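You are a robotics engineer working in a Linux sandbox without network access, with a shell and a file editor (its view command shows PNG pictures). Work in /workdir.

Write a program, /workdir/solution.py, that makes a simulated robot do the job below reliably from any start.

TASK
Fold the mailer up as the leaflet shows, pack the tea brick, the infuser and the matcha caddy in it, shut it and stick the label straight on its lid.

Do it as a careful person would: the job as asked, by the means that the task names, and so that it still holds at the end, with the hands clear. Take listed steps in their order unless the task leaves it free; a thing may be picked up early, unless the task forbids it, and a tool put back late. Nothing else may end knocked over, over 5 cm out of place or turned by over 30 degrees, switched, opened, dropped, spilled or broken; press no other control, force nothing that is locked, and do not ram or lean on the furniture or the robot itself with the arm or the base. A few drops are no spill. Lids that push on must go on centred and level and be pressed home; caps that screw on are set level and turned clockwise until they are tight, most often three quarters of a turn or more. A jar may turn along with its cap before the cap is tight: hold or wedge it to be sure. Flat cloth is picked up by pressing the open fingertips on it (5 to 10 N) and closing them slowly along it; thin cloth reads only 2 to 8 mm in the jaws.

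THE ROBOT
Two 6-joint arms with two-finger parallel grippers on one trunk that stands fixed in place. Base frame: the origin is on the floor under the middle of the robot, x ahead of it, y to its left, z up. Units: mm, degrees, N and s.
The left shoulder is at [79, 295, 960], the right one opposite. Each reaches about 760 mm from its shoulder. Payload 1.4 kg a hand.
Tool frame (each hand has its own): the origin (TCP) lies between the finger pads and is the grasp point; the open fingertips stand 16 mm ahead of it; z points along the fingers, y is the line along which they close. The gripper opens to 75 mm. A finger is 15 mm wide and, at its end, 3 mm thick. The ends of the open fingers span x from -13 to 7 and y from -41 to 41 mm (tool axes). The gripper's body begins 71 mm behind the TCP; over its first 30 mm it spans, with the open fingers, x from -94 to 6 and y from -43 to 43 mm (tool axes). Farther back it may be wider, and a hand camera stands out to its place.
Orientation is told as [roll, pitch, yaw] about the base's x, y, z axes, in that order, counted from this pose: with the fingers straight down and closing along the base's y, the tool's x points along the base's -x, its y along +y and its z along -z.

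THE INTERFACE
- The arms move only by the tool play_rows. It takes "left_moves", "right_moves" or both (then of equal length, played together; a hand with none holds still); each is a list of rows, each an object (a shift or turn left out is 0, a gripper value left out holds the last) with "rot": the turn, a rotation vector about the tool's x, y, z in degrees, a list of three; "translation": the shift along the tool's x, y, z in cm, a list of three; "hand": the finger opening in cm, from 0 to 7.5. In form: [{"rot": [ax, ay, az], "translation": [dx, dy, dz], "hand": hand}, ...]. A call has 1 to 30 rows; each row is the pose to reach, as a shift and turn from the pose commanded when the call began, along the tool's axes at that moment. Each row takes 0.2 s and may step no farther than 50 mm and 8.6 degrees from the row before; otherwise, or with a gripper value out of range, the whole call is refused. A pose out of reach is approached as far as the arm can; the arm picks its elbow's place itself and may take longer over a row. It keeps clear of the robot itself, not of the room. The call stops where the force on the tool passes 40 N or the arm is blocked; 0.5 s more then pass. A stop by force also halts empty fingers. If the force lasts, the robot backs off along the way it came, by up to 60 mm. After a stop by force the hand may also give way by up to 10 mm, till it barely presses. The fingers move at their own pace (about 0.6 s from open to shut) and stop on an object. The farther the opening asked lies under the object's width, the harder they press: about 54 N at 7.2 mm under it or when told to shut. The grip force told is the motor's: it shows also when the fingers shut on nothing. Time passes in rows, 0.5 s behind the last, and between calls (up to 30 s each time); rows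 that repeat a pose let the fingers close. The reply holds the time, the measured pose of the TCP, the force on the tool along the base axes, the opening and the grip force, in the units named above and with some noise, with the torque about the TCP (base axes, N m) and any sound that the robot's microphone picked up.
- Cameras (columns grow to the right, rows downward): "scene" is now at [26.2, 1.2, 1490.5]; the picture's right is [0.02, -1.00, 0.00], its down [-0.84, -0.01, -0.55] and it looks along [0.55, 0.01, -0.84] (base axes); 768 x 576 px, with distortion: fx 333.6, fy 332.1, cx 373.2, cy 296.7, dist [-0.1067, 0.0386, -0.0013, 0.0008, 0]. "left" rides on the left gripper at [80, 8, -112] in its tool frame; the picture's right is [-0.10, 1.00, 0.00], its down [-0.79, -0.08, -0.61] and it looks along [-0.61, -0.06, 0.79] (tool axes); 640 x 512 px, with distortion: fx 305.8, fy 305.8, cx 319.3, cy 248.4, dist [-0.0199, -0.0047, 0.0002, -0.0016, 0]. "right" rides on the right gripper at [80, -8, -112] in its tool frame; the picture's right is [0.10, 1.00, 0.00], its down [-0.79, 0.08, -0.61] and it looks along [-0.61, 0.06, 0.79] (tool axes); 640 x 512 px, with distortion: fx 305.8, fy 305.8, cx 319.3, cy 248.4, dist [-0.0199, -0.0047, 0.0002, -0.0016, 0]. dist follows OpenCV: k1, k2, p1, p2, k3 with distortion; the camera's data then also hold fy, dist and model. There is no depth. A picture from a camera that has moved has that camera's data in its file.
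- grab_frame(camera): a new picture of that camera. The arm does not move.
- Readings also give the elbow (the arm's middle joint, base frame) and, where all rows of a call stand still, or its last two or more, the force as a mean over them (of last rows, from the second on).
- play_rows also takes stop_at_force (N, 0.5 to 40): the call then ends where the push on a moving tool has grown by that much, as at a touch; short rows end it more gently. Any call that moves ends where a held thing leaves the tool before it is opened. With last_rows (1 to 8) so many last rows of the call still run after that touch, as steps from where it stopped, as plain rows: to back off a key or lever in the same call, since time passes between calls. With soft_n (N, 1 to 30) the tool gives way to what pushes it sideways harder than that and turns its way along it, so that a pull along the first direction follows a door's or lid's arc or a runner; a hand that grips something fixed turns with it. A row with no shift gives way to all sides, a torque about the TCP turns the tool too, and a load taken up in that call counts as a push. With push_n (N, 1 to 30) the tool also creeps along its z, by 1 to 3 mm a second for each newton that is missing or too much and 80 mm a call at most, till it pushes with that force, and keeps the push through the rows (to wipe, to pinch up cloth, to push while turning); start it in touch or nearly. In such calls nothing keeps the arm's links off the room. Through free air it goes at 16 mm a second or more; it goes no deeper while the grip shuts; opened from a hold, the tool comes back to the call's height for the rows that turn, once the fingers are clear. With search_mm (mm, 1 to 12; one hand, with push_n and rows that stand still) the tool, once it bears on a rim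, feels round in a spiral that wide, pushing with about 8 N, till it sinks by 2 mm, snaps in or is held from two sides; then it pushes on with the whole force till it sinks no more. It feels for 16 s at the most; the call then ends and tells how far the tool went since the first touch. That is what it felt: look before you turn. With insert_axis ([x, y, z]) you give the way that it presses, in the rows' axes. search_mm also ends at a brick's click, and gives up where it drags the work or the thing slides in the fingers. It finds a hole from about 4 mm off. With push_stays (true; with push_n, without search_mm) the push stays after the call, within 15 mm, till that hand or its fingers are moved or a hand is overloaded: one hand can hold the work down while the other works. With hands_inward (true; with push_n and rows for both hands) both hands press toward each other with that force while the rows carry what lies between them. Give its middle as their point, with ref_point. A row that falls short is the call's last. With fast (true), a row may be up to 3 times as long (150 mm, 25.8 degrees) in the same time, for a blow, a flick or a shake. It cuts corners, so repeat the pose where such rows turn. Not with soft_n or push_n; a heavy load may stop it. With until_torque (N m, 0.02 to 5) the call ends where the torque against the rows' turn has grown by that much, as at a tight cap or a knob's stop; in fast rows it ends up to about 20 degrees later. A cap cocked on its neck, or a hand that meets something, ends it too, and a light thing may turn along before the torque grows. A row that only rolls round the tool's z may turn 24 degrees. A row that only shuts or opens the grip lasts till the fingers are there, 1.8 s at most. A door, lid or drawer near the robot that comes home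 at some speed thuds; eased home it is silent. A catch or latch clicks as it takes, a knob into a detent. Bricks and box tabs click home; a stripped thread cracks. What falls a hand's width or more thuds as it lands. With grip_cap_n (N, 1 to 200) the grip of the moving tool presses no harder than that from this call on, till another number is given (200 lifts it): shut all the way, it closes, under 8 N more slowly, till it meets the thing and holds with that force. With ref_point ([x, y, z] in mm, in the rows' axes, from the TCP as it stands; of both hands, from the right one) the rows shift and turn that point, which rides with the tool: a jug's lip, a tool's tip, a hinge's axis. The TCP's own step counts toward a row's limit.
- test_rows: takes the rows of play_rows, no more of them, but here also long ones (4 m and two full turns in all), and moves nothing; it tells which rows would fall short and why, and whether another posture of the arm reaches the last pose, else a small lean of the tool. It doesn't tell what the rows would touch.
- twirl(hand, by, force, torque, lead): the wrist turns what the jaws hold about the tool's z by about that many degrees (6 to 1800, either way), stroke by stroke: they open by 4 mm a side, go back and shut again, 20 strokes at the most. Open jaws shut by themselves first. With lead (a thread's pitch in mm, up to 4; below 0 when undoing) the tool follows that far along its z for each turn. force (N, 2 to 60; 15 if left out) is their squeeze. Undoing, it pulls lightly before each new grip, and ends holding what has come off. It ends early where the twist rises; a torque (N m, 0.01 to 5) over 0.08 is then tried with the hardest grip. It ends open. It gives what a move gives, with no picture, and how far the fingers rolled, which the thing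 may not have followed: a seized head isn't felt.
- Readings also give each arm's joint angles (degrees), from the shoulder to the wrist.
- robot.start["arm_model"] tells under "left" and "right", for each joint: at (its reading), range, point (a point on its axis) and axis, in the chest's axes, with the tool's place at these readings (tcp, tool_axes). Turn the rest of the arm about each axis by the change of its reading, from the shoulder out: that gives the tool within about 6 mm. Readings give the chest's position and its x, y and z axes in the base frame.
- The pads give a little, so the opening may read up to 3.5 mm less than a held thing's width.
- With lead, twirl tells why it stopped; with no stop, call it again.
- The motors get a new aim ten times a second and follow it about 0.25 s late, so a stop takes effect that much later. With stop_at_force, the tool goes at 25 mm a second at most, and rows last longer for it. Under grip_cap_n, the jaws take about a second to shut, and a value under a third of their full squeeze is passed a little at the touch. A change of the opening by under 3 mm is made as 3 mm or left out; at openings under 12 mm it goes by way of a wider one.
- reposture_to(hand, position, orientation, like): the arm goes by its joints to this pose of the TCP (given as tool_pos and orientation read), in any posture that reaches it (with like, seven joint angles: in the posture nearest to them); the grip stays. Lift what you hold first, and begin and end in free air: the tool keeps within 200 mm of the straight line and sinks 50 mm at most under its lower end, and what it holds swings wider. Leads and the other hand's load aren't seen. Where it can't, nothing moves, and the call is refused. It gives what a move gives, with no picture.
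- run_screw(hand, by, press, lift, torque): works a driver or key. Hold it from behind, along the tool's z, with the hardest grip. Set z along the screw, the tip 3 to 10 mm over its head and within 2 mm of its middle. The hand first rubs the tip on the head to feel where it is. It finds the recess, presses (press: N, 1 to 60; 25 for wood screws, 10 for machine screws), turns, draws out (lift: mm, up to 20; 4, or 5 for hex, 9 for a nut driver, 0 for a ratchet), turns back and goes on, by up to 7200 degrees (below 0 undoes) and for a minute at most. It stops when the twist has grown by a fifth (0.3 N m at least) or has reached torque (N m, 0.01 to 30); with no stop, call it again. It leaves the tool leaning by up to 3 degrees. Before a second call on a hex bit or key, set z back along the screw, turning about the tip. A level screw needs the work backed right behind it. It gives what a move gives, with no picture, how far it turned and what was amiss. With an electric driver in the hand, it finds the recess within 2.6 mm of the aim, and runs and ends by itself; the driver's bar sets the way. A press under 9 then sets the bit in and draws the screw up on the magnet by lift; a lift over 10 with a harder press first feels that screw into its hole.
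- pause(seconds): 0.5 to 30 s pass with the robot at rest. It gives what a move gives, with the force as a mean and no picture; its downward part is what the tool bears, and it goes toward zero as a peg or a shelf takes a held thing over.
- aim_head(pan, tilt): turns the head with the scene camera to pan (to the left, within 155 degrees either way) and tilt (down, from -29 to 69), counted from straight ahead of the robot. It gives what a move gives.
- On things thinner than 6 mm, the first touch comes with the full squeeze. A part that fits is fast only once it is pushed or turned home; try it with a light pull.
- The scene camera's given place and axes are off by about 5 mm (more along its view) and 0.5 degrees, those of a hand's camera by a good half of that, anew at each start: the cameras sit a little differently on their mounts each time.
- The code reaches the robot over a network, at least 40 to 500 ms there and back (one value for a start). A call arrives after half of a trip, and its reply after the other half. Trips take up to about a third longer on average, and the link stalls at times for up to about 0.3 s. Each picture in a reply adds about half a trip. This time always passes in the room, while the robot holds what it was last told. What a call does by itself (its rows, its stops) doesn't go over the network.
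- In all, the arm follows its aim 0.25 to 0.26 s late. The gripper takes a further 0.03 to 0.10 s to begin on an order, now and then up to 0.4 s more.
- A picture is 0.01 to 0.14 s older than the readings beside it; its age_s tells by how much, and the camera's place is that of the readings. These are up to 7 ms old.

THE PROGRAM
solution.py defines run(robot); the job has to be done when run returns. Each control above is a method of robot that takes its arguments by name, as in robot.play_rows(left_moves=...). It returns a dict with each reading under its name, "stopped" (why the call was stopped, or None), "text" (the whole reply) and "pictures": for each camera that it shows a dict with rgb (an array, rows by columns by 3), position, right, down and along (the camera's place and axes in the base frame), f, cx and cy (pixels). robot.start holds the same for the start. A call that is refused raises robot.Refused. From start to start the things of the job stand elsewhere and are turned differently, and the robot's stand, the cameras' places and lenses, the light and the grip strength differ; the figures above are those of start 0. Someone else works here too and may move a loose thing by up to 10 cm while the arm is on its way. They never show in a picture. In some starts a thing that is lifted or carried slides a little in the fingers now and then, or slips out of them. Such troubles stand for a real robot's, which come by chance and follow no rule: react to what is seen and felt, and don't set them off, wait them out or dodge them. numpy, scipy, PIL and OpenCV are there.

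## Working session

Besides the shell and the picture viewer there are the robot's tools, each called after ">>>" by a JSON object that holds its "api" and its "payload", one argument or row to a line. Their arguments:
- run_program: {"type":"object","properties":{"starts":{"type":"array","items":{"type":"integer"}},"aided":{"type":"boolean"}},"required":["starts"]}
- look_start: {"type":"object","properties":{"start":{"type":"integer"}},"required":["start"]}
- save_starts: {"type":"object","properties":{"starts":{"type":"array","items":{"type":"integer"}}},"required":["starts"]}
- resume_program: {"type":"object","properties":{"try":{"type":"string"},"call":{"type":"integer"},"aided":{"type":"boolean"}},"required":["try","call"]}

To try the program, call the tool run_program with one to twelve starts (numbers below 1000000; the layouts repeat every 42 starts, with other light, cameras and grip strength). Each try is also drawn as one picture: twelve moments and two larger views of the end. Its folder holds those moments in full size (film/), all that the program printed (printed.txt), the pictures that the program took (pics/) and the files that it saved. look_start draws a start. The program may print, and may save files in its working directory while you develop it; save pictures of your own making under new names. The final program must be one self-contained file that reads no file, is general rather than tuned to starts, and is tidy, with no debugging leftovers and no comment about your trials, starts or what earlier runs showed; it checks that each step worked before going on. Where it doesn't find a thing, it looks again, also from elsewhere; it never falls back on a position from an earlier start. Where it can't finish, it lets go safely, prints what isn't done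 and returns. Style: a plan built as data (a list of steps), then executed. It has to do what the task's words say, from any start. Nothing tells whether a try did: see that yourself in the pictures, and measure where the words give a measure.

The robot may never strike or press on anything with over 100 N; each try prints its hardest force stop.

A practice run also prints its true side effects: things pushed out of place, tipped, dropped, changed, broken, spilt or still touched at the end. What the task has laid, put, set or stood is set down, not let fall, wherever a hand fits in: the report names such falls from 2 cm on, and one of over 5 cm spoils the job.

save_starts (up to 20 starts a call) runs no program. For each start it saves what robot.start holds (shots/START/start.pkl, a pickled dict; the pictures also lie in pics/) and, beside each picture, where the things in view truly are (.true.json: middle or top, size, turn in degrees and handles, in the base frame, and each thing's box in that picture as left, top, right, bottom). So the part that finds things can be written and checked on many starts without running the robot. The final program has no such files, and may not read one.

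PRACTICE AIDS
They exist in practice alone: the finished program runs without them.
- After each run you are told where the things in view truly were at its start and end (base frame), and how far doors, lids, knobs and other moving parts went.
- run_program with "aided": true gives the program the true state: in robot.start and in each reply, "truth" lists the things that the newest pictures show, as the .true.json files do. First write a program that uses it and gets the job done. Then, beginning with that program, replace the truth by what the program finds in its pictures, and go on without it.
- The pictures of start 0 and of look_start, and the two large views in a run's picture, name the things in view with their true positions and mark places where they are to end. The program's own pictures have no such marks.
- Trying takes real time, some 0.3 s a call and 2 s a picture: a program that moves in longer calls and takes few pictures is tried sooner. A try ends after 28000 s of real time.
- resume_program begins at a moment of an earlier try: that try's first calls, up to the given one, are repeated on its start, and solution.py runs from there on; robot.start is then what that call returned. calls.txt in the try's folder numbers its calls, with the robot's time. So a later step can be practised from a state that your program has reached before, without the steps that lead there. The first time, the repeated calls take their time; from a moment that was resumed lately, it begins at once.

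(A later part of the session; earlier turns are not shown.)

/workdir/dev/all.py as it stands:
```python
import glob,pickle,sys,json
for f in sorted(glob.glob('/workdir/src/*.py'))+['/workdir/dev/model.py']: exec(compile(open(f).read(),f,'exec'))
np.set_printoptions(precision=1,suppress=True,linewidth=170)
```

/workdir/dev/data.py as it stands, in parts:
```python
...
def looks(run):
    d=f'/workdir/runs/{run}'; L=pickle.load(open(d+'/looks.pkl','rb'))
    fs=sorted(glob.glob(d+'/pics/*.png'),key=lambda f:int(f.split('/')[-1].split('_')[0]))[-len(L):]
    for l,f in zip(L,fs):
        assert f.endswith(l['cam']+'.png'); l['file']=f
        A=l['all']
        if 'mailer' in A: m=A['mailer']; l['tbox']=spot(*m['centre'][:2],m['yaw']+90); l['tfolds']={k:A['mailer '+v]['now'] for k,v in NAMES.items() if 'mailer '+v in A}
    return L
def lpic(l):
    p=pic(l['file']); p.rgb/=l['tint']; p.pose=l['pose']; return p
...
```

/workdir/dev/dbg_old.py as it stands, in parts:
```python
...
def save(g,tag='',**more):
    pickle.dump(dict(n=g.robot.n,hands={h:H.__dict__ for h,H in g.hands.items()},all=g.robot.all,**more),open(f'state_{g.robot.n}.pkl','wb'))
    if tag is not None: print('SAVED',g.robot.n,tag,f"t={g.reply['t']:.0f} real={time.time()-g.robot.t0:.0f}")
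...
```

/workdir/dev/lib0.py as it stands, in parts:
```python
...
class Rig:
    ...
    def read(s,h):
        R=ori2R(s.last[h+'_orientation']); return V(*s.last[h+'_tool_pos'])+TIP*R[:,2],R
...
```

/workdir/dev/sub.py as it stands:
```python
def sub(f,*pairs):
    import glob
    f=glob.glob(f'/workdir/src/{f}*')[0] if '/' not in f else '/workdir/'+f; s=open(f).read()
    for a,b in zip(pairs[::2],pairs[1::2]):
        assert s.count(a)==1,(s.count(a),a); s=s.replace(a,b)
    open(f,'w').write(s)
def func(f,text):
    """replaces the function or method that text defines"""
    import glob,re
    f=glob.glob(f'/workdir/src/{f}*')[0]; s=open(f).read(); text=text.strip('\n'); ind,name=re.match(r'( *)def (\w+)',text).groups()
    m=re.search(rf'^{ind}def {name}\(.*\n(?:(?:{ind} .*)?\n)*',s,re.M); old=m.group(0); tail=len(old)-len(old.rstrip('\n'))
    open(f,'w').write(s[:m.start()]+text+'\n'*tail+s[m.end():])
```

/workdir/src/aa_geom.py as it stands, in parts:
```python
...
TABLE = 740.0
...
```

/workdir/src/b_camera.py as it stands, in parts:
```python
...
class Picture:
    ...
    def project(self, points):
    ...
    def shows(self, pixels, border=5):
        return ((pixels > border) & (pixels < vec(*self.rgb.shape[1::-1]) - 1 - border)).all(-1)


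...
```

View /tmp/a.png

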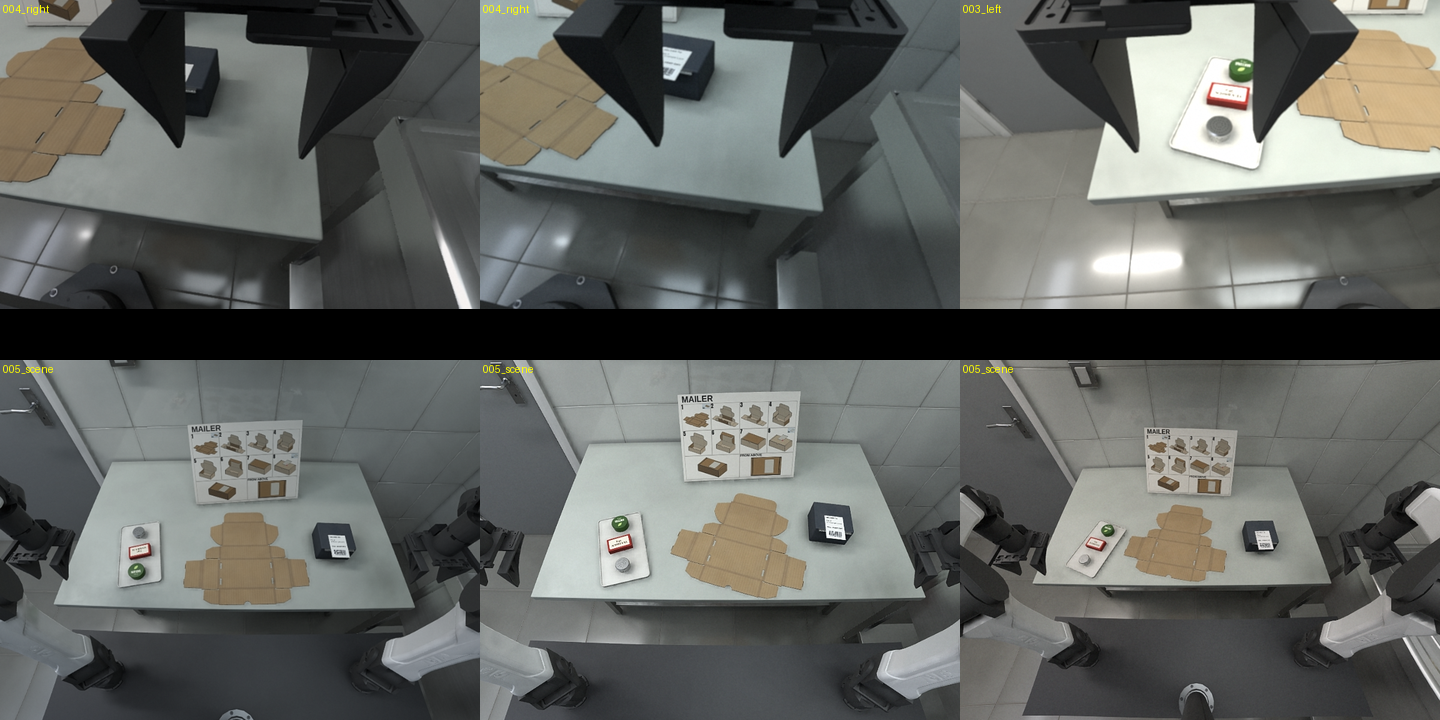

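```bash
cd /workdir && python3 - <<'E'
exec(open('dev/sub.py').read())
func('b_camera','''
def table_tint(picture):
    """The colour in which the camera shows the grey table."""
    pixels = picture.project(np.mgrid[350:640:10, -520:530:10, TABLE:TABLE + 1].reshape(3, -1).T)
    columns, rows = np.int32(pixels[picture.shows(pixels)]).T
    colours = picture.rgb[rows, columns]
    light = colours.mean(1)
    grey = (np.ptp(colours, axis=1) < 0.25 * light) & (light > 0.6 * np.percentile(light, 90)) & (colours.max(1) < 250)
    tint = np.median(np.vstack([colours[grey], np.ones(3)]), 0)
    return tint / tint.mean()
''')
E
python3 - <<'E'
exec(open('/workdir/dev/data.py').read())
for r in [f'096_start{s}' for s in (1,2,11,4,6,7,8,10)]+[f'089_start{s}' for s in (0,3,5,6,9,14)]:
    L=looks(r)[:3]
    print(r,[(l['cam'],np.round(np.float64(l['tint']),2).tolist(),np.round(table_tint(lpic({**l,'tint':np.ones(3,np.float32)})),2).tolist()) for l in L])
E
for s in 10 8 7 6; do echo "== $s"; cat runs/096_start$s/log.txt | cut -c1-250; done
```

```text
096_start1 [('left', [0.96, 1.03, 1.01], [0.96, 1.02, 1.02]), ('right', [1.17, 1.02, 0.81], [0.98, 1.02, 0.99]), ('scene', [0.97, 1.02, 1.0], [0.97, 1.02, 1.01])]
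096_start2 [('left', [1.01, 1.01, 0.98], [1.01, 1.01, 0.98]), ('right', [1.08, 1.01, 0.9], [0.94, 1.03, 1.03]), ('scene', [0.98, 1.03, 0.99], [0.98, 1.02, 1.0])]
096_start11 [('left', [1.15, 1.0, 0.85], [1.0, 1.03, 0.97]), ('right', [0.99, 1.03, 0.98], [0.99, 1.03, 0.98]), ('scene', [1.01, 1.02, 0.97], [1.01, 1.02, 0.97])]
096_start4 [('left', [0.98, 1.03, 0.99], [0.98, 1.03, 0.99]), ('right', [0.99, 1.02, 0.99], [0.95, 1.03, 1.01]), ('scene', [1.0, 1.02, 0.98], [1.0, 1.03, 0.98])]
096_start6 [('left', [0.99, 1.03, 0.98], [1.0, 1.02, 0.98]), ('right', [0.97, 1.03, 1.0], [0.97, 1.03, 1.0]), ('scene', [0.98, 1.03, 0.99], [0.99, 1.02, 0.99])]
096_start7 [('left', [0.94, 1.0, 1.06], [0.94, 1.01, 1.06]), ('right', [0.99, 1.0, 1.0], [0.99, 1.01, 1.0]), ('scene', [0.96, 1.0, 1.04], [0.96, 1.01, 1.04])]
096_start8 [('left', [1.0, 1.03, 0.96], [0.99, 1.03, 0.97]), ('right', [1.02, 1.03, 0.95], [1.02, 1.03, 0.95]), ('scene', [1.01, 1.03, 0.96], [1.01, 1.03, 0.96])]
096_start10 [('left', [0.95, 1.02, 1.03], [0.95, 1.02, 1.03]), ('right', [1.06, 0.97, 0.96], [0.97, 1.02, 1.02]), ('scene', [0.97, 1.01, 1.02], [0.97, 1.01, 1.02])]
089_start0 [('left', [1.02, 1.0, 0.97], [1.0, 1.01, 0.98]), ('right', [1.03, 1.02, 0.95], [1.03, 1.01, 0.96]), ('scene', [1.04, 1.01, 0.96], [1.04, 1.01, 0.95])]
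089_start3 [('left', [1.03, 1.01, 0.96], [1.03, 1.01, 0.96]), ('right', [1.03, 1.01, 0.96], [1.03, 1.01, 0.96]), ('scene', [1.05, 1.02, 0.93], [1.05, 1.02, 0.93])]
089_start5 [('left', [0.99, 1.02, 0.99], [0.99, 1.02, 0.99]), ('right', [0.99, 1.02, 0.99], [0.99, 1.02, 0.99]), ('scene', [0.98, 1.02, 1.01], [0.98, 1.01, 1.01])]
089_start6 [('left', [0.99, 1.02, 0.99], [1.0, 1.02, 0.98]), ('right', [0.97, 1.03, 1.0], [0.97, 1.03, 1.0]), ('scene', [0.98, 1.03, 0.99], [0.98, 1.03, 0.99])]
089_start9 [('left', [1.07, 1.0, 0.93], [1.01, 1.03, 0.96]), ('right', [1.04, 1.02, 0.94], [1.03, 1.03, 0.94]), ('scene', [1.04, 1.02, 0.94], [1.04, 1.02, 0.94])]
089_start14 [('left', [0.99, 1.02, 0.99], [0.99, 1.02, 0.99]), ('right', [1.01, 1.02, 0.98], [1.01, 1.02, 0.97]), ('scene', [1.03, 1.01, 0.96], [1.03, 1.01, 0.96])]
== 10
[0] t=0 survey
[5] t=3 slide_blank
  10 sight (84) (408,1,12) d(-3,-4,0)  
[10] t=16 slide_blank
  15 sight (84) (420,1,20) d(-3,-3,1)  
[15] t=28 calibrate left
  33 sight (84) (420,1,20) d(-3,-3,1)  
[33] t=53 calibrate right
  51 sight (84) (420,1,20) d(-3,-3,1)  
[51] t=80 prise_front
  62 sight (81,82,78) (432,6,20) d(-2,-2,0) f=19 
[62] t=108 lift_lid
  65 sight (67,67) (432,6,20) d(-2,-3,0) tilt=10? f=9 !b=10
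  74 sight (70,76,87) (434,7,20) d(-3,-2,0) b=44 l=1 lw=10 f=13/14 
[74] t=139 slide_blank
  79 sight (70) (421,2,20) d(-2,-3,0) b=43 l=-1/1 lw=10 f=13 
[79] t=153 crease_front
  105 sight (70,74,78) (424,4,18) d(-2,-3,0) f=81 b=43/41 l=-1/1 lw=10 
[105] t=194 slide_blank
[105] t=194 crease_back
  123 sight (88,91,64) (424,5,18) d(-2,-3,0) b=97/95 f=67 lbe=-39 rbe=-39? l=-1/1 lw=5 
[123] t=230 fold_side left
  128 sight (92,94) (403,-18,2) d(-2,-4,0) b=95 f=88 lbe=-39? rbe=-40 l=-2 lw=7 
  137 sight (80,93) (404,-18,2) d(-2,-3,1) lbe=91? lfe=88 b=87 f=89 rbe=-41/-39 l=-1 lw=7 
   NOTE 143 ['heard: click, click']
  151 sight (88,99,78) (402,-18,1) d(-3,-2,0) rbe=-33? l=-1 lw=7 lo=90 
[151] t=301 fold_side right
  156 sight (98,85) (398,117,-2) d(-3,-1,0) rbe=-34? l=-0 lw=4/7 lo=88 
  165 sight (99,88) (400,117,-2) d(-2,-1,0) rbe=90? rfe=86/89 l=0 lw=3? lo=87/90 
   NOTE 171 ['heard: click, click']
  179 sight (99,99,95) (399,116,-2) d(-4,-3,0) l=1 lw=8 lo=91 ro=93/90 
[179] t=371 lean_lid_back
  184 sight (86,93) (399,30,0) d(-3,-1,0) l=1 lw=4? lo=93/90 ro=89? 
  190 sight (78,98,95) (398,28,0) d(-4,-3,0) l=-13 lw=8 lo=91 ro=89 
[190] t=395 pack tea brick
  192 seek tea brick 0.96 d(3,0,1) at(32,348,15,1,0)
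  197 sight (77,96) (399,30,0) d(-3,-1,0) l=-14 lw=9? lo=91? ro=89 
  205 sight (73,97,94) (398,29,0) d(-4,-2,0) l=-13 lw=8 lo=91 ro=89 
  206 seek tea brick 0.75 d(9,-1,-1) at(0,-45,12,0,0)
[206] t=419 pack infuser
  208 seek infuser 0.64 d(-1,3,0) at(32,265,17,-3,0)
  213 sight (74,97) (399,30,0) d(-3,-1,0) l=-13 lw=10/7 lo=90 ro=89 
  221 sight (68,95,88) (396,29,1) d(-5,-2,0) l=-14 lw=8 lo=91 ro=90 
  222 seek infuser 0.67 d(-1,-3,0) at(-19,0,14,-34,0)
[222] t=441 pack matcha caddy
  224 seek matcha caddy 0.88 d(-4,-1,0) at(53,427,17,-4,0)
  229 sight (67,88) (398,31,0) d(-3,0,-1) l=-14 lw=9? lo=90? ro=89 
  237 sight (67,94,89) (397,29,1) d(-4,-2,0) l=-13 lw=8 lo=91 ro=89 
  238 seek matcha caddy 0.76 d(1,-1,0) at(19,44,14,16,0)
[238] t=466 fold_wing right
  242 sight (65,92) (393,27,0) d(-3,-1,-1) l=-11 lw=8? lo=93/90 ro=89? rw=-0 
  257 sight (67,88,86) (393,27,1) d(-4,-2,0) l=-13 rw=97/95 lw=9/7 lo=91 ro=89 
[257] t=507 fold_wing left
  261 sight (69,99) (394,24,0) d(-3,-4,0) l=-12 rw=89/95 lw=8 lo=89? ro=92/90 
  276 sight (63,93,82) (394,26,0) d(-3,-2,0) l=-13 lw=97 rw=92/95 lo=90 ro=90 
[276] t=550 fold_tuck
  280 sight (67,99) (393,24,0) d(-3,-5,0) l=-12 lw=96 rw=88/95 lo=89? ro=91 t=-2? 
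  290 sight (74,85,81) (393,26,0) d(-3,-3,0) l=-12/-15 t=59? lw=98/96 rw=93/95 lo=91 ro=89 
[290] t=578 wings_in
  299 sight (90,78,68) (393,26,0) d(-3,-3,0) l=47/43 t=60? lw=97 rw=93/95 lo=90 ro=90 
[299] t=607 tuck_in
  312 sight (99,80,95) (394,28,-3) d(-3,-1,0) l=79/77 t=100/98 lw=96 rw=93/95 lo=90 ro=89 
[312] t=631 press_lid
  319 sight (99,82,84) (394,28,-3) d(-3,-1,0) l=93 t=90/88 lw=96 rw=93/95 lo=93/90 ro=86/90 
[319] t=645 stick_label
     321 find l(-3,198,125)d(1,0,-1)F(-3,0,0)g75.1 r(18,-362,173)d(-1,1,-2)F(-3,1,-2)g75.1 l=92 t=88 box(3,1,0)
  322 seek label 0.92 d(-3,-2,-1) at(20,-360,75,28,0)
     324 take_label l(-3,198,125)d(1,0,-1)F(-3,-1,0)g75.1 r(17,-362,173)d(-2,0,-2)F(-3,0,-1)g43.9 l=92 t=88 box(3,1,0)
     327 take_label l(-3,198,125)d(1,0,-1)F(-3,-1,0)g75.1 r(-1,-380,72)d(-5,0,-5)F(-3,0,0)g43.9 l=92 t=88 box(3,1,0)
     329 take_label l(-3,198,125)d(1,0,-1)F(-3,-1,1)g75.1 r(5,-380,101)d(-1,-1,1)F(0,0,-5)g43.9 l=92 t=88 box(3,1,0)
     331 take_label l(-3,198,125)d(1,0,-1)F(-3,-1,0)g75.1 r(-3,-379,93)d(7,0,8)F(-1,0,4)g0.3 l=92 t=88 box(3,1,0)
     333 take_label l(-3,199,125)d(1,0,-1)F(-3,-1,0)g75.1 r(16,-366,171)d(0,-1,1)F(-1,0,-4)g0.3 l=92 t=88 box(3,1,0)
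  335 sight (99,97) (394,23,-3) d(-3,-6,0) l=94/92 t=90/88 lw=96? rw=93? lo=88/90 ro=90 
  346 sight (71,62,61) (392,27,-3) d(-2,-2,0) l=97/92 t=90/88 lw=96? rw=93? lo=93/90 ro=87/90 
  347 seek label 0.83 d(-2,-3,-1) at(8,-18,56,1,2)
[347] t=689 END
== 8
[0] t=0 survey
[5] t=2 slide_blank
  10 sight (82) (423,104,19) d(3,2,0)  
[10] t=16 calibrate left
  28 sight (83) (423,104,19) d(3,2,0)  
[28] t=39 calibrate right
  46 sight (82) (424,104,19) d(4,2,0)  
[46] t=65 prise_front
   NOTE 49 ['stopped in row 2 (left hand): the force on the tool passed its limit at 40 N (the readings are from after the stop); the commanded pose is now the mea']
TROUBLE 51 [('prise_front', 'job.move("left", [rolled(0, 69, grip=52, rows=6)], grip_cap_')]
     54 after l(-76,30,3)d(0,0,0)F(-1,-1,2)g70.2 r(-328,-498,199)d(0,0,0)F(-1,0,0)g75.0  box(-4,-2,0)
Trouble trying to prise the front wall off the table: stopped in row 2 (left hand): the force on the tool passed its limit at 40 N (the readings are from after the stop); the commanded pose is now the measured one
  64 sight (78,87,82) (433,105,18) d(4,1,0) f=1 
[64] t=90 prise_front
  75 sight (77,85,80) (437,107,19) d(4,1,1) f=18 
[75] t=114 lift_lid
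  78 sight (65,69) (440,106,17) d(3,0,0) tilt=11? f=11 !b=11
TROUBLE 78 [('lift_lid', 'job.move("left", [At(frame((-10, 50, 30)) @ at, 50, speed=22'), ('follow', 'raise Trouble(f"the {self.name} hand cannot reach {at.pose[:')]
     81 after l(19,200,126)d(-1,0,-1)F(-4,-1,-1)g75.0 r(-91,-49,2)d(-2,0,-2)F(2,-1,10)g0.0 f=11 b=11 box(-3,0,0)
Trouble trying to lift the lid off the table: the left hand cannot reach [546. 294. 822.]
  91 sight (77,86,87) (437,106,17) d(3,2,1) b=1 l=-2? lw=0? f=12 
[91] t=136 lift_lid
  94 sight (65,70) (438,106,16) d(3,1,0) tilt=11? f=11 b=-1/10 l=0? lw=0? 
TROUBLE 94 [('lift_lid', 'job.move("left", [At(frame((-10, 50, 30)) @ at, 50, speed=22'), ('follow', 'raise Trouble(f"the {self.name} hand cannot reach {at.pose[:')]
     97 after l(20,202,125)d(0,1,-1)F(-2,1,0)g75.0 r(-91,-50,1)d(-2,-1,-2)F(1,1,11)g0.0 f=11 b=10 box(-3,-1,0)
Trouble trying to lift the lid off the table: the left hand cannot reach [534. 293. 827.]
  107 sight (76,86,86) (438,107,16) d(4,2,0) b=1 l=-1? lw=1? f=13 
[107] t=157 lift_lid
  110 sight (65,70) (439,107,16) d(4,0,0) tilt=11? f=11 b=-1/10 l=0? lw=0? 
TROUBLE 110 [('lift_lid', 'job.move("left", [At(frame((-10, 50, 30)) @ at, 50, speed=22'), ('follow', 'raise Trouble(f"the {self.name} hand cannot reach {at.pose[:')]
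     113 after l(19,201,125)d(2,1,-1)F(-3,-1,0)g75.0 r(-90,-50,1)d(-2,-2,-2)F(0,0,12)g0.0 f=11 b=10 box(-4,0,0)
Trouble trying to lift the lid off the table: the left hand cannot reach [536. 294. 826.]
  123 sight (77,87,88) (434,106,16) d(3,1,1) b=1 l=-1? lw=0? f=13 
STOP 123 given up
== 7
[0] t=0 survey
[5] t=4 slide_blank
  10 sight (84) (442,69,15) d(-2,4,0)  
[10] t=18 slide_blank
  15 sight (87) (440,65,18) d(-1,5,0)  
[15] t=32 calibrate left
  33 sight (87) (440,66,18) d(-1,6,0)  
[33] t=57 calibrate right
  51 sight (86) (440,66,18) d(-1,6,0)  
[51] t=86 prise_front
   NOTE 54 ['stopped in row 4 (left hand): the force on the tool passed its limit at 40 N (the readings are from after the stop); the commanded pose is now the mea']
TROUBLE 56 [('prise_front', 'job.move("left", [rolled(0, 69, grip=52, rows=6)], grip_cap_')]
     59 after l(-76,30,3)d(0,0,0)F(0,-1,0)g68.7 r(-325,-451,197)d(0,0,0)F(0,1,0)g74.6  box(0,-6,0)
Trouble trying to prise the front wall off the table: stopped in row 4 (left hand): the force on the tool passed its limit at 40 N (the readings are from after the stop); the commanded pose is now the measured one
  69 sight (83,83,82) (448,67,18) d(-1,5,0) f=1 
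[69] t=113 prise_front
  80 sight (82,84,79) (455,69,18) d(0,5,0) f=18 
[80] t=137 lift_lid
  83 sight (67,71) (455,69,18) d(0,4,1) tilt=12? f=12 !b=12
  92 sight (71,80,88) (458,69,17) d(1,5,0) b=44 l=0 lw=9 f=14 
[92] t=170 slide_blank
  97 sight (72) (434,63,19) d(-2,5,0) b=46/42 l=-9/1 lw=8 f=17 
[97] t=184 crease_front
   NOTE 107 ['stopped in row 2 (right hand): the arm was blocked (hand on something outside); the commanded pose is now the measured one']
TROUBLE 109 [('steer', 'self.braced(hand, [At(at.pose, at.grip, at.push + extra)], s'), ('braced', 'self.move(hand, path, [At() if at.push is None else At(push=')]
     112 after l(-38,38,46)d(-3,2,-3)F(-1,0,1)g35.0 r(38,-31,6)d(2,0,1)F(0,0,1)g0.0 f=63 b=40 box(17,2,-7)
Trouble trying to fold the front wall up: stopped in row 2 (right hand): the arm was blocked (hand on something outside); the commanded pose is now the measured one
  122 sight (68,87,75) (451,71,12) d(-1,5,1) f=49 b=40 l=-0 lw=9 
[122] t=222 crease_front
   NOTE 125 ['stopped in row 2 (right hand): the arm was blocked (hand on something outside); the commanded pose is now the measured one']
TROUBLE 127 [('steer', 'self.braced(hand, [At(at.pose, at.grip, at.push + extra)], s'), ('braced', 'self.move(hand, path, [At() if at.push is None else At(push=')]
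     130 after l(-63,27,54)d(-1,0,-1)F(0,-1,0)g35.0 r(33,-32,5)d(1,0,1)F(-6,-3,1)g0.0 f=61 b=39 box(2,-3,-2)
Trouble trying to fold the front wall up: stopped in row 2 (right hand): the arm was blocked (hand on something outside); the commanded pose is now the measured one
  140 sight (66,79,74) (453,74,10) d(-1,5,0) f=49 b=39 l=-1 lw=10 
[140] t=251 crease_front
   NOTE 142 ['stopped in row 9 (right hand): the force on the tool passed its limit at 40 N (the readings are from after the stop); the commanded pose is now the me']
TROUBLE 144 [('crease_front', 'job.move("left", [arc(40, 90, -30, 0, grip=35, speed=220), a')]
     147 after l(-112,38,27)d(0,0,0)F(0,0,0)g35.0 r(36,-31,6)d(1,-1,0)F(-2,-1,0)g0.0 f=36 b=39 box(4,-6,-1)
Trouble trying to fold the front wall up: stopped in row 9 (right hand): the force on the tool passed its limit at 40 N (the readings are from after the stop); the commanded pose is now the measured one
  157 sight (70,81,79) (458,74,9) d(0,6,0) f=37 b=39 l=0 lw=10 
STOP 157 given up
== 6
[0] t=0 survey
[5] t=4 slide_blank
  10 sight (82) (389,96,16) d(7,2,0)  
[10] t=18 calibrate left
  28 sight (82) (389,96,16) d(7,2,0)  
[28] t=41 calibrate right
  46 sight (82) (389,96,16) d(7,2,0)  
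[46] t=67 prise_front
  57 sight (77,91,83) (394,97,16) d(7,2,0) f=18 
[57] t=94 lift_lid
  60 sight (69,75) (395,98,16) d(8,2,0) tilt=11? f=11 !b=32 !l=-21
  69 sight (72,93,85) (395,97,17) d(7,1,0) b=43 l=1 lw=9 f=14 
[69] t=126 slide_blank
  74 sight (76) (422,91,19) d(6,2,0) b=45/42 l=-5/0 lw=9 f=15 
[74] t=139 crease_front
  90 sight (71,80,85) (424,91,19) d(7,1,0) f=80 b=42 l=-1 lw=8 
[90] t=171 slide_blank
[90] t=171 crease_back
  105 sight (11,33,31) (381,83,34) d(23,17,-7) f=80 b=50/44 l=-7/1 lw=12/7 
  111 sight (76,77,97) (364,68,41) d(6,2,0) b=45/43 f=82/79 lbe=-1 rbe=-5? l=-1/1 lw=8 
[111] t=212 crease_back
   NOTE 119 ["left hand out of reach, approached as far as the arm can: row 1 (row 1: the arm would meet the robot's body; short by 12.0 mm and 2.0 degrees)"]
   NOTE 124 ["left hand out of reach, approached as far as the arm can: row 1 (row 1: the arm would meet the robot's body; short by 8.0 mm and 2.0 degrees)"]
   NOTE 128 ["left hand out of reach, approached as far as the arm can: row 1 (row 1: the arm would meet the robot's body; short by 4.0 mm and 1.0 degrees)"]
  136 sight (96,100,94) (323,24,62) d(6,0,0) b=43 f=81/79 lbe=-1? rbe=-2? l=1 lw=5/8 
[136] t=253 crease_back
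TROUBLE 137 [('crease_back', 'job.move("left", [arc(25, 55, 0, v=170, grip=0), arc(25, 55,'), ('follow', 'raise Trouble(f"the {self.name} hand cannot reach {at.pose[:')]
     140 after l(250,47,125)d(0,1,-1)F(-1,4,-1)g74.8 r(-17,-148,2)d(-7,-10,-2)F(4,-1,22)g0.0 f=79 b=44 lw=8 box(-6,0,0)
Trouble trying to fold the back wall up: the left hand cannot reach [286. 257. 809.]
  150 sight (96,93,91) (325,7,57) d(6,1,1) b=44/42 f=80 lbe=-2/0 rbe=-2? l=-2/0 lw=5/8 
STOP 150 given up
```

View /workdir/runs/096_start10/film.png

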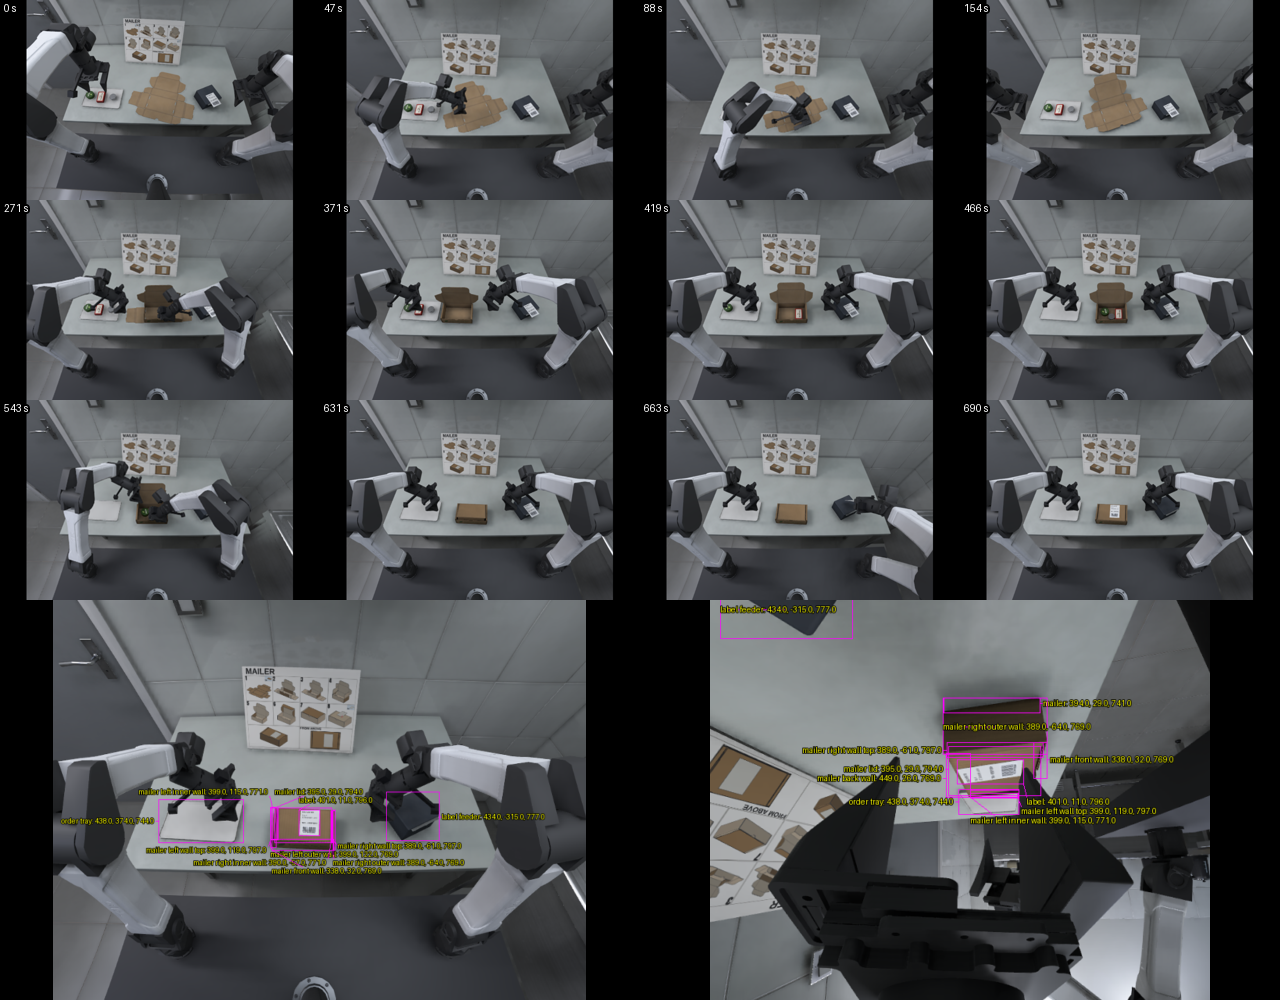

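```bash
cd /workdir && ls *.png dev/*.png /tmp/*leaf* 2>/dev/null; python3 - <<'E'
from PIL import Image
a=Image.open('/workdir/runs/096_start2/pics/005_scene.png').crop((305,40,525,205)).resize((1100,825),Image.LANCZOS)
import glob
f=sorted(glob.glob('/workdir/runs/096_start10/pics/*scene.png'),key=lambda f:int(f.split('/')[-1].split('_')[0]))[-1]
b=Image.open(f).crop((290,280,430,385)).resize((560,420),Image.LANCZOS)
im=Image.new('RGB',(1660,825)); im.paste(a,(0,0)); im.paste(b,(1100,0)); im=im.resize((1328,660),Image.LANCZOS); im.save('/tmp/a.png')
E
```

```text
(no output)
```

View /tmp/a.png

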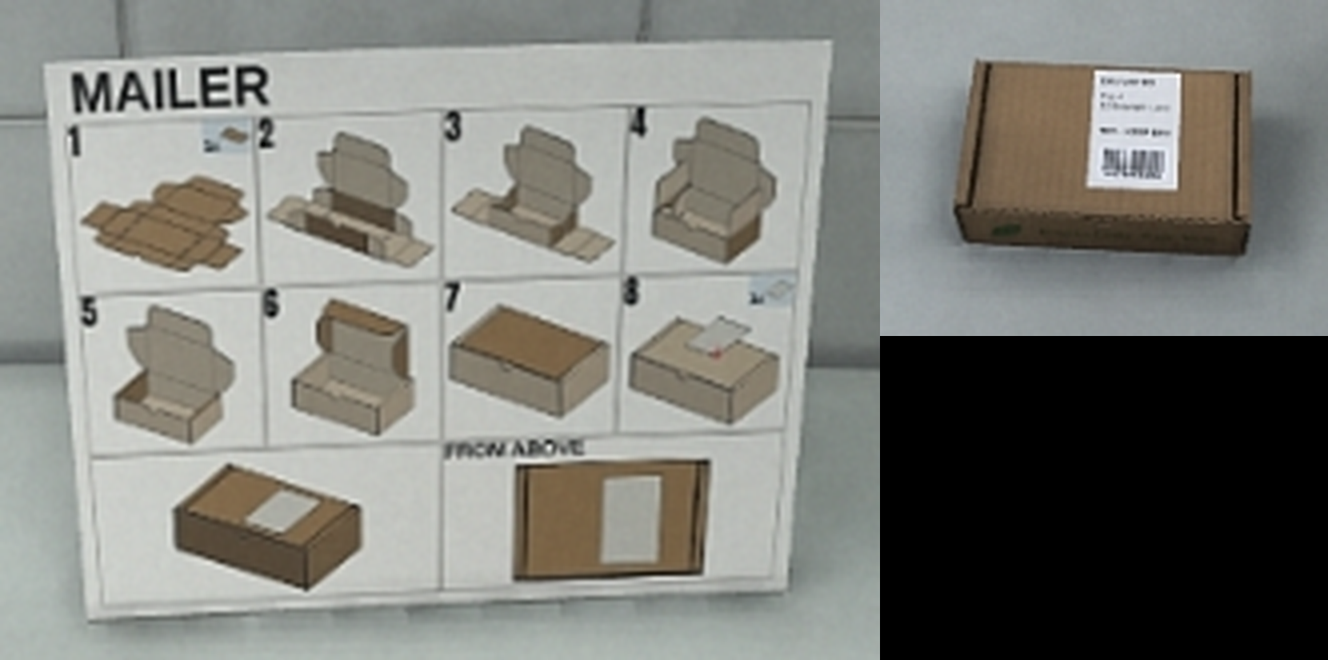

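```bash
cd /workdir && cat dev/model.py dev/fake.py dev/room.py dev/t28.py; grep -n -B2 -A1 "^10[5-7] " runs/096_start7/calls.txt | cut -c1-200
```

```text
from scipy.spatial import ConvexHull
import itertools
def boxpts(x,y,z): return np.array(list(itertools.product(x,y,z)),float)
def cyl(c,ax,r,l0,l1,n=12):
    ax=unit(ax); a=unit(np.cross(ax,(0.3,0.5,0.81))); b=np.cross(ax,a); t=np.arange(n)*360/n
    ring=r*(np.outer(cos(t),a)+np.outer(sin(t),b)); return np.vstack([c+ring+l*ax for l in (l0,l1)])
FING=np.vstack([boxpts((-2,6),(0,2.5),(0,)),boxpts((-13,7),(0,4),(-10,)),boxpts((-76,3),(0,22),(-70,))])
def hand_parts(h,grip):
    s=SIDE[h]
    return dict(fa=FING+(0,grip/2,0),fb=(FING+(0,grip/2,0))*(1,-1,1),
      slide=boxpts((-86,3),(-max(grip/2+22,40),max(grip/2+22,40)),(-72,-84)),body=boxpts((-92,4),(-43,43),(-87,-110)),
      motor=cyl(vec(-44,0,0),Z,31,-110,-212),cam=boxpts((66,96),(8*s-14,8*s+14),(-122,-154)),stalk=np.vstack([boxpts((80,),(8*s-5,8*s+5),(-135,-145)),boxpts((-20,),(-5,5),(-135,-145))]))
def _samples(poly):
    poly=np.array(poly,float); e=along_edges([poly],4)[0]; lo,hi=poly.min(0),poly.max(0)
    G=np.stack(np.meshgrid(np.arange(lo[0]+3,hi[0],7),np.arange(lo[1]+3,hi[1],7)),-1).reshape(-1,2)
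    G=G[[cv2.pointPolygonTest(np.float32(poly),tuple(map(float,g)),False)>0 for g in G]]
    P=np.vstack([poly,e,G]); return np.c_[P,np.full(len(P),1.4)]
PSAMP={k:_samples(v[3]) for k,v in PANELS.items()}
import functools
@functools.lru_cache(None)
def hulls(h,grip):
    out={}
    for k,v in hand_parts(h,grip).items():
        c=ConvexHull(v); E=np.unique(np.round(c.equations,4),axis=0)
        pts=np.vstack([v]+[v[a]+np.outer((0.25,.5,.75),v[b]-v[a]) for s in c.simplices for a,b in ((s[0],s[1]),(s[1],s[2]),(s[0],s[2])) if np.linalg.norm(v[a]-v[b])>35])
        out[k]=(E,np.unique(np.round(pts,1),axis=0))
    return out
def to_hand(h,grip,pose,pts):
    L=carry(inverse(pose),pts); return {k:(L@E[:,:3].T+E[:,3]).max(1).min() for k,(E,_) in hulls(h,round(grip)).items()}
def arm_spheres(h,pose):
    q=arm_angles(h,pose); _,(sh,el,cu,wr,mo)=arm_chain(h,q)
    S=[(cu,48),(wr,33),(wr+0.8*(mo-wr),38),((cu+wr)/2+0.5*(mo-wr),35)]+[(cu+t*(el-cu),38) for t in (.2,.4,.6,.8,1)]
    return np.array([s[0] for s in S]),np.array([s[1] for s in S])
def box_sd(P,lo,hi):
    d=np.maximum(vec(*lo)-P,P-vec(*hi)); return np.linalg.norm(np.maximum(d,0),axis=1)+np.minimum(d.max(1),0)
def clear(h,pose,grip,B,folds=None,other=None,feeder=250):
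    """world pose; returns dict of clearances"""
    H=hulls(h,round(grip)); body=carry(pose,np.vstack([p for k,(E,p) in H.items() if k[0]!='f'])); C,r=arm_spheres(h,pose); o={}
    q=arm_angles(h,pose); m=np.minimum(q-JOINT_LOW,JOINT_HIGH-q); o['J%d'%(m.argmin()+1)]=m.min()
    o['table']=min(body[:,2].min(),(C[:,2]-r).min())-TABLE
    P=np.vstack([body,C[:4]]); R=np.r_[np.zeros(len(body)),r[:4]]
    o['plate']=(box_sd(P,(-200,-400,800),(165,400,862))-R).min()-9
    y=B[1,3]; o['feeder']=(box_sd(P,(260,y-feeder-170,700),(620,y-feeder,817))-R).min()
    o['tray']=(box_sd(P,(220,y+245,700),(660,y+520,770))-R).min()
    if folds is not None:
        for k in PANELS:
            W=carry(B@panel_pose(k,folds),PSAMP[k]); d=to_hand(h,grip,pose,W); d['wrist']=(np.linalg.norm(W[:,None]-C,axis=2)-r).min(); p=min(d,key=d.get); o[k+'/'+p]=d[p]-1.4
    if other is not None:
        op,og=other; oh=OTHER[h]; C2,r2=arm_spheres(oh,op)
        d=[(np.linalg.norm(C[:,None]-C2,axis=2)-r[:,None]-r2).min()]
        for (a,ag,ap),(b,bg,bp,c,rr) in (((h,grip,pose),(oh,og,op,C2,r2)),((oh,og,op),(h,grip,pose,C,r))):
            A=carry(ap,np.vstack([p for E,p in hulls(a,round(ag)).values()]))
            d.append(min(to_hand(b,bg,bp,A).values())); d.append((np.linalg.norm(A[:,None]-c,axis=2)-rr).min())
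        o['arm']=min(d)
    return o
def brief(o,lim=10): return ' '.join(f'{k}={v:.0f}' for k,v in sorted(o.items(),key=lambda t:t[1]) if v<lim)
def world(h,B,pose):
    M=MIRRORS[h]
    return B@M@pose@M
def worst(h,pose,grip,boxes,folds=None,skip=(),feeder=260,other=None):
    w=(99,'')
    for x,y,yaw in boxes:
        B=frame((x,y,TABLE),turn(Z*yaw))
        o=clear(h,world(h,B,pose),grip,B,folds,other and (world(OTHER[h],B,other[0]),other[1]),feeder=feeder); folds=None
        o={k:v for k,v in o.items() if not k.startswith(skip)}
        k=min(o,key=o.get); w=min(w,(round(o[k]),f'{k}@{y}'))
    return w
def touch(pose,grip,name,folds,h='left'):
    d=to_hand(h,grip,pose,carry(panel_pose(name,folds),PSAMP[name])); p=min(d,key=d.get); return d[p]-1.4,p
def sweep(path,name,folds,boxes,holder=None,by=None,n=6):
    """follows a left-hand path in the box frame, pushing one crease along"""
    f=dict(folds); f.setdefault(name,0); last=path[0].after(At(None,0,0))
    for at in path:
        at=at.after(last); w=(99,''); part=''
        for k in range(n):
            p=between(last.pose,at.pose,(k+1)/n)
            while f[name]<185 and (t:=touch(p,at.grip,by or name,f))[0]<0: f[name]+=2; part=t[1]
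            if k%2:
                for h in HANDS: w=min(w,(*worst(h,p,at.grip,boxes[h],f if h=='left' else None,skip=((by or name)+'/f',),other=None if holder is None else (holder,0),feeder=250 if h=="left" else 320),h[0]))
        print(at.pose[:3,3].round(),f[name],part,w); last=at
# offline: runs job methods on a perfect robot and prints least clearances
exec(open('/workdir/dev/all.py').read())
class Fake:
    class Refused(Exception): pass
    def __init__(s):
        s.p={h:frame((380,300*SIDE[h],890),lean(-25,10*SIDE[h],20*SIDE[h])) for h in HANDS}; s.g={h:75. for h in HANDS}; s.start=s.reply(); s.t=0; s.c={}
    def reply(s):
        r=dict(text='',stopped=None,t=0)
        for h in HANDS:
            r[h+'_tool_pos']=(s.p[h]@frame(-TIP*Z))[:3,3]; r[h+'_orientation']=Rotation.from_matrix(s.p[h][:3,:3]@FINGERS_DOWN).as_euler('xyz',degrees=True)
            r[h+'_opening']=68 if s.g[h]==40 else max(s.g[h],2.); r[h+'_ft_force']=(0,0,0)
        return r
WORST={}; WATCH=['lid','tuck','wing']; ROWS=[0]
def fake_play(g,rows,options):
    f=g.robot; n=len(next(iter(rows.values()))); ROWS[0]+=n+3
    import traceback; where=[x for x in traceback.extract_stack() if '/src/' in x.filename and x.name not in('move',)]
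    where='>'.join(f'{x.name}:{x.lineno}' for x in where[-2:])
    for i in range(n):
        for h,some in rows.items(): f.p[h],f.g[h]=some[i].pose,some[i].grip
        if i%2 and i<n-1: continue
        for h,some in rows.items():
            q=arm_angles(h,f.p[h]); st=np.degrees(arm_levers(h,q).T@some[i].push/JOINT_STIFFNESS); st/=max(1,np.abs(st).max()/13.5); f.c[h]=arm_chain(h,q+st)[0]
        for h in rows:
            for k,v in clear(h,f.c[h],f.g[h],J.box,None,(f.c.get(OTHER[h],f.p[OTHER[h]]),f.g[OTHER[h]])).items():
                if k in('plate','arm') and np.any(rows[h][i].push): key=(where,h[0],'cmd'+k); WORST[key]=min(WORST.get(key,99),v)
            for k,v in clear(h,f.p[h],f.g[h],J.box,J.folds or None,(f.p[OTHER[h]],f.g[OTHER[h]]),FEEDER[0]).items():
                if '/' in k and not any(w in k for w in WATCH): continue
                key=(where,h[0],k); WORST[key]=min(WORST.get(key,99),v)
    g.take(f.reply())
    for h,some in rows.items():
        H=g.hands[h]; H.aim=H.angles; H.grip=some[-1].grip; H.push=some[-1].push; H.command=f.p[h]
    return n,False
def fake_swing(g,h,pose): fake_play(g,{h:[At(pose,g.hands[h].grip,0)]},{})
Rig.swing=fake_swing; Job.note=lambda *a:None; Job.sight=lambda *a,**k:None; tab=lambda *a:None
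Rig.play=fake_play; Job.peek=lambda *a,**k:None; Job.locate=lambda s,*a,**k:s.park(); ERROR_MEAN[:]=0; FEEDER=[260]
Hand.goal=property(lambda s:J.rig.robot.p[s.name])
def trial(fn,poses,lim=8):
    global J
    for x,y,yaw in poses:
        J=Job(Rig(Fake())); J.box=frame((x,y,TABLE),turn(Z*yaw)); WORST.clear(); ROWS[0]=0; fn(J)
        print((x,y,yaw),f'{ROWS[0]/5:.0f}s',' | '.join(f'{w} {h} {k}={v:.0f}' for (w,h,k),v in WORST.items() if v<lim))
exec(open('/workdir/dev/all.py').read())
def things(k):
    T={}
    for f in glob.glob(f'/workdir/shots/{k}/pics/*.true.json'): T.update({t['name']:t for t in json.load(open(f))['things']})
    return T
def rect(t):
    a,b=t['size'][:2]; return carry(frame(t['centre'],turn(Z*t['yaw'])),[(a/2,b/2,0),(-a/2,b/2,0),(-a/2,-b/2,0),(a/2,-b/2,0)])[:,:2]
if __name__=='__main__':
  for k in range(20):
    T=things(k); m=T.get('mailer'); o=[]
    for n in ('order tray','label feeder'):
        if n in T: r=rect(T[n]); o.append(f"{n[-4:]} x{r[:,0].min():.0f}..{r[:,0].max():.0f} y{r[:,1].min():.0f}..{r[:,1].max():.0f} yaw{T[n]['yaw']+90:.0f}")
    rs=[np.float32(rect(T[n])) for n in ('order tray','label feeder') if n in T]
    P=along_edges([BLANK],8)[0]
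    ok=[y for y in range(-200,201,5) if all(cv2.pointPolygonTest(r,(float(p[0]+410),float(p[1]+y)),True)<-5 for r in rs for p in P)]
    print(k,m and (m['centre'][:2],m['yaw']+90),' | '.join(o),'free',ok[:1],ok[-1:])
exec(open('/workdir/dev/data.py').read())
def arc(angle, out, v=55, radius=125,back=0):
    return to((55.5 + radius * cos(angle), v, radius * sin(angle)), lean(back, out, 0))
for B in ((422,-60,20),(438,110,20),(445,125,15),(445,100,12),(415,-75,24)):
    print(B,[worst('left',a.pose,0,[B],None,skip=('tray',))[0] for a in (arc(25,55,170),arc(25,55,170,back=-12),arc(25,50,170,back=-12),arc(25,55,100),arc(25,55,100,back=-6),arc(55,57,75),arc(88,55),arc(112,50,radius=110),arc(130,42,radius=60),arc(70,55,75,90),arc(65,50,170),arc(65,50,170,back=-12))])
103-103 200.6 s play_rows
104-104 201.6 s play_rows
105:105 202.8 s play_rows
106:106 203.7 s play_rows
107:107 205.2 s play_rows
108-108 206.1 s reposture_to
```

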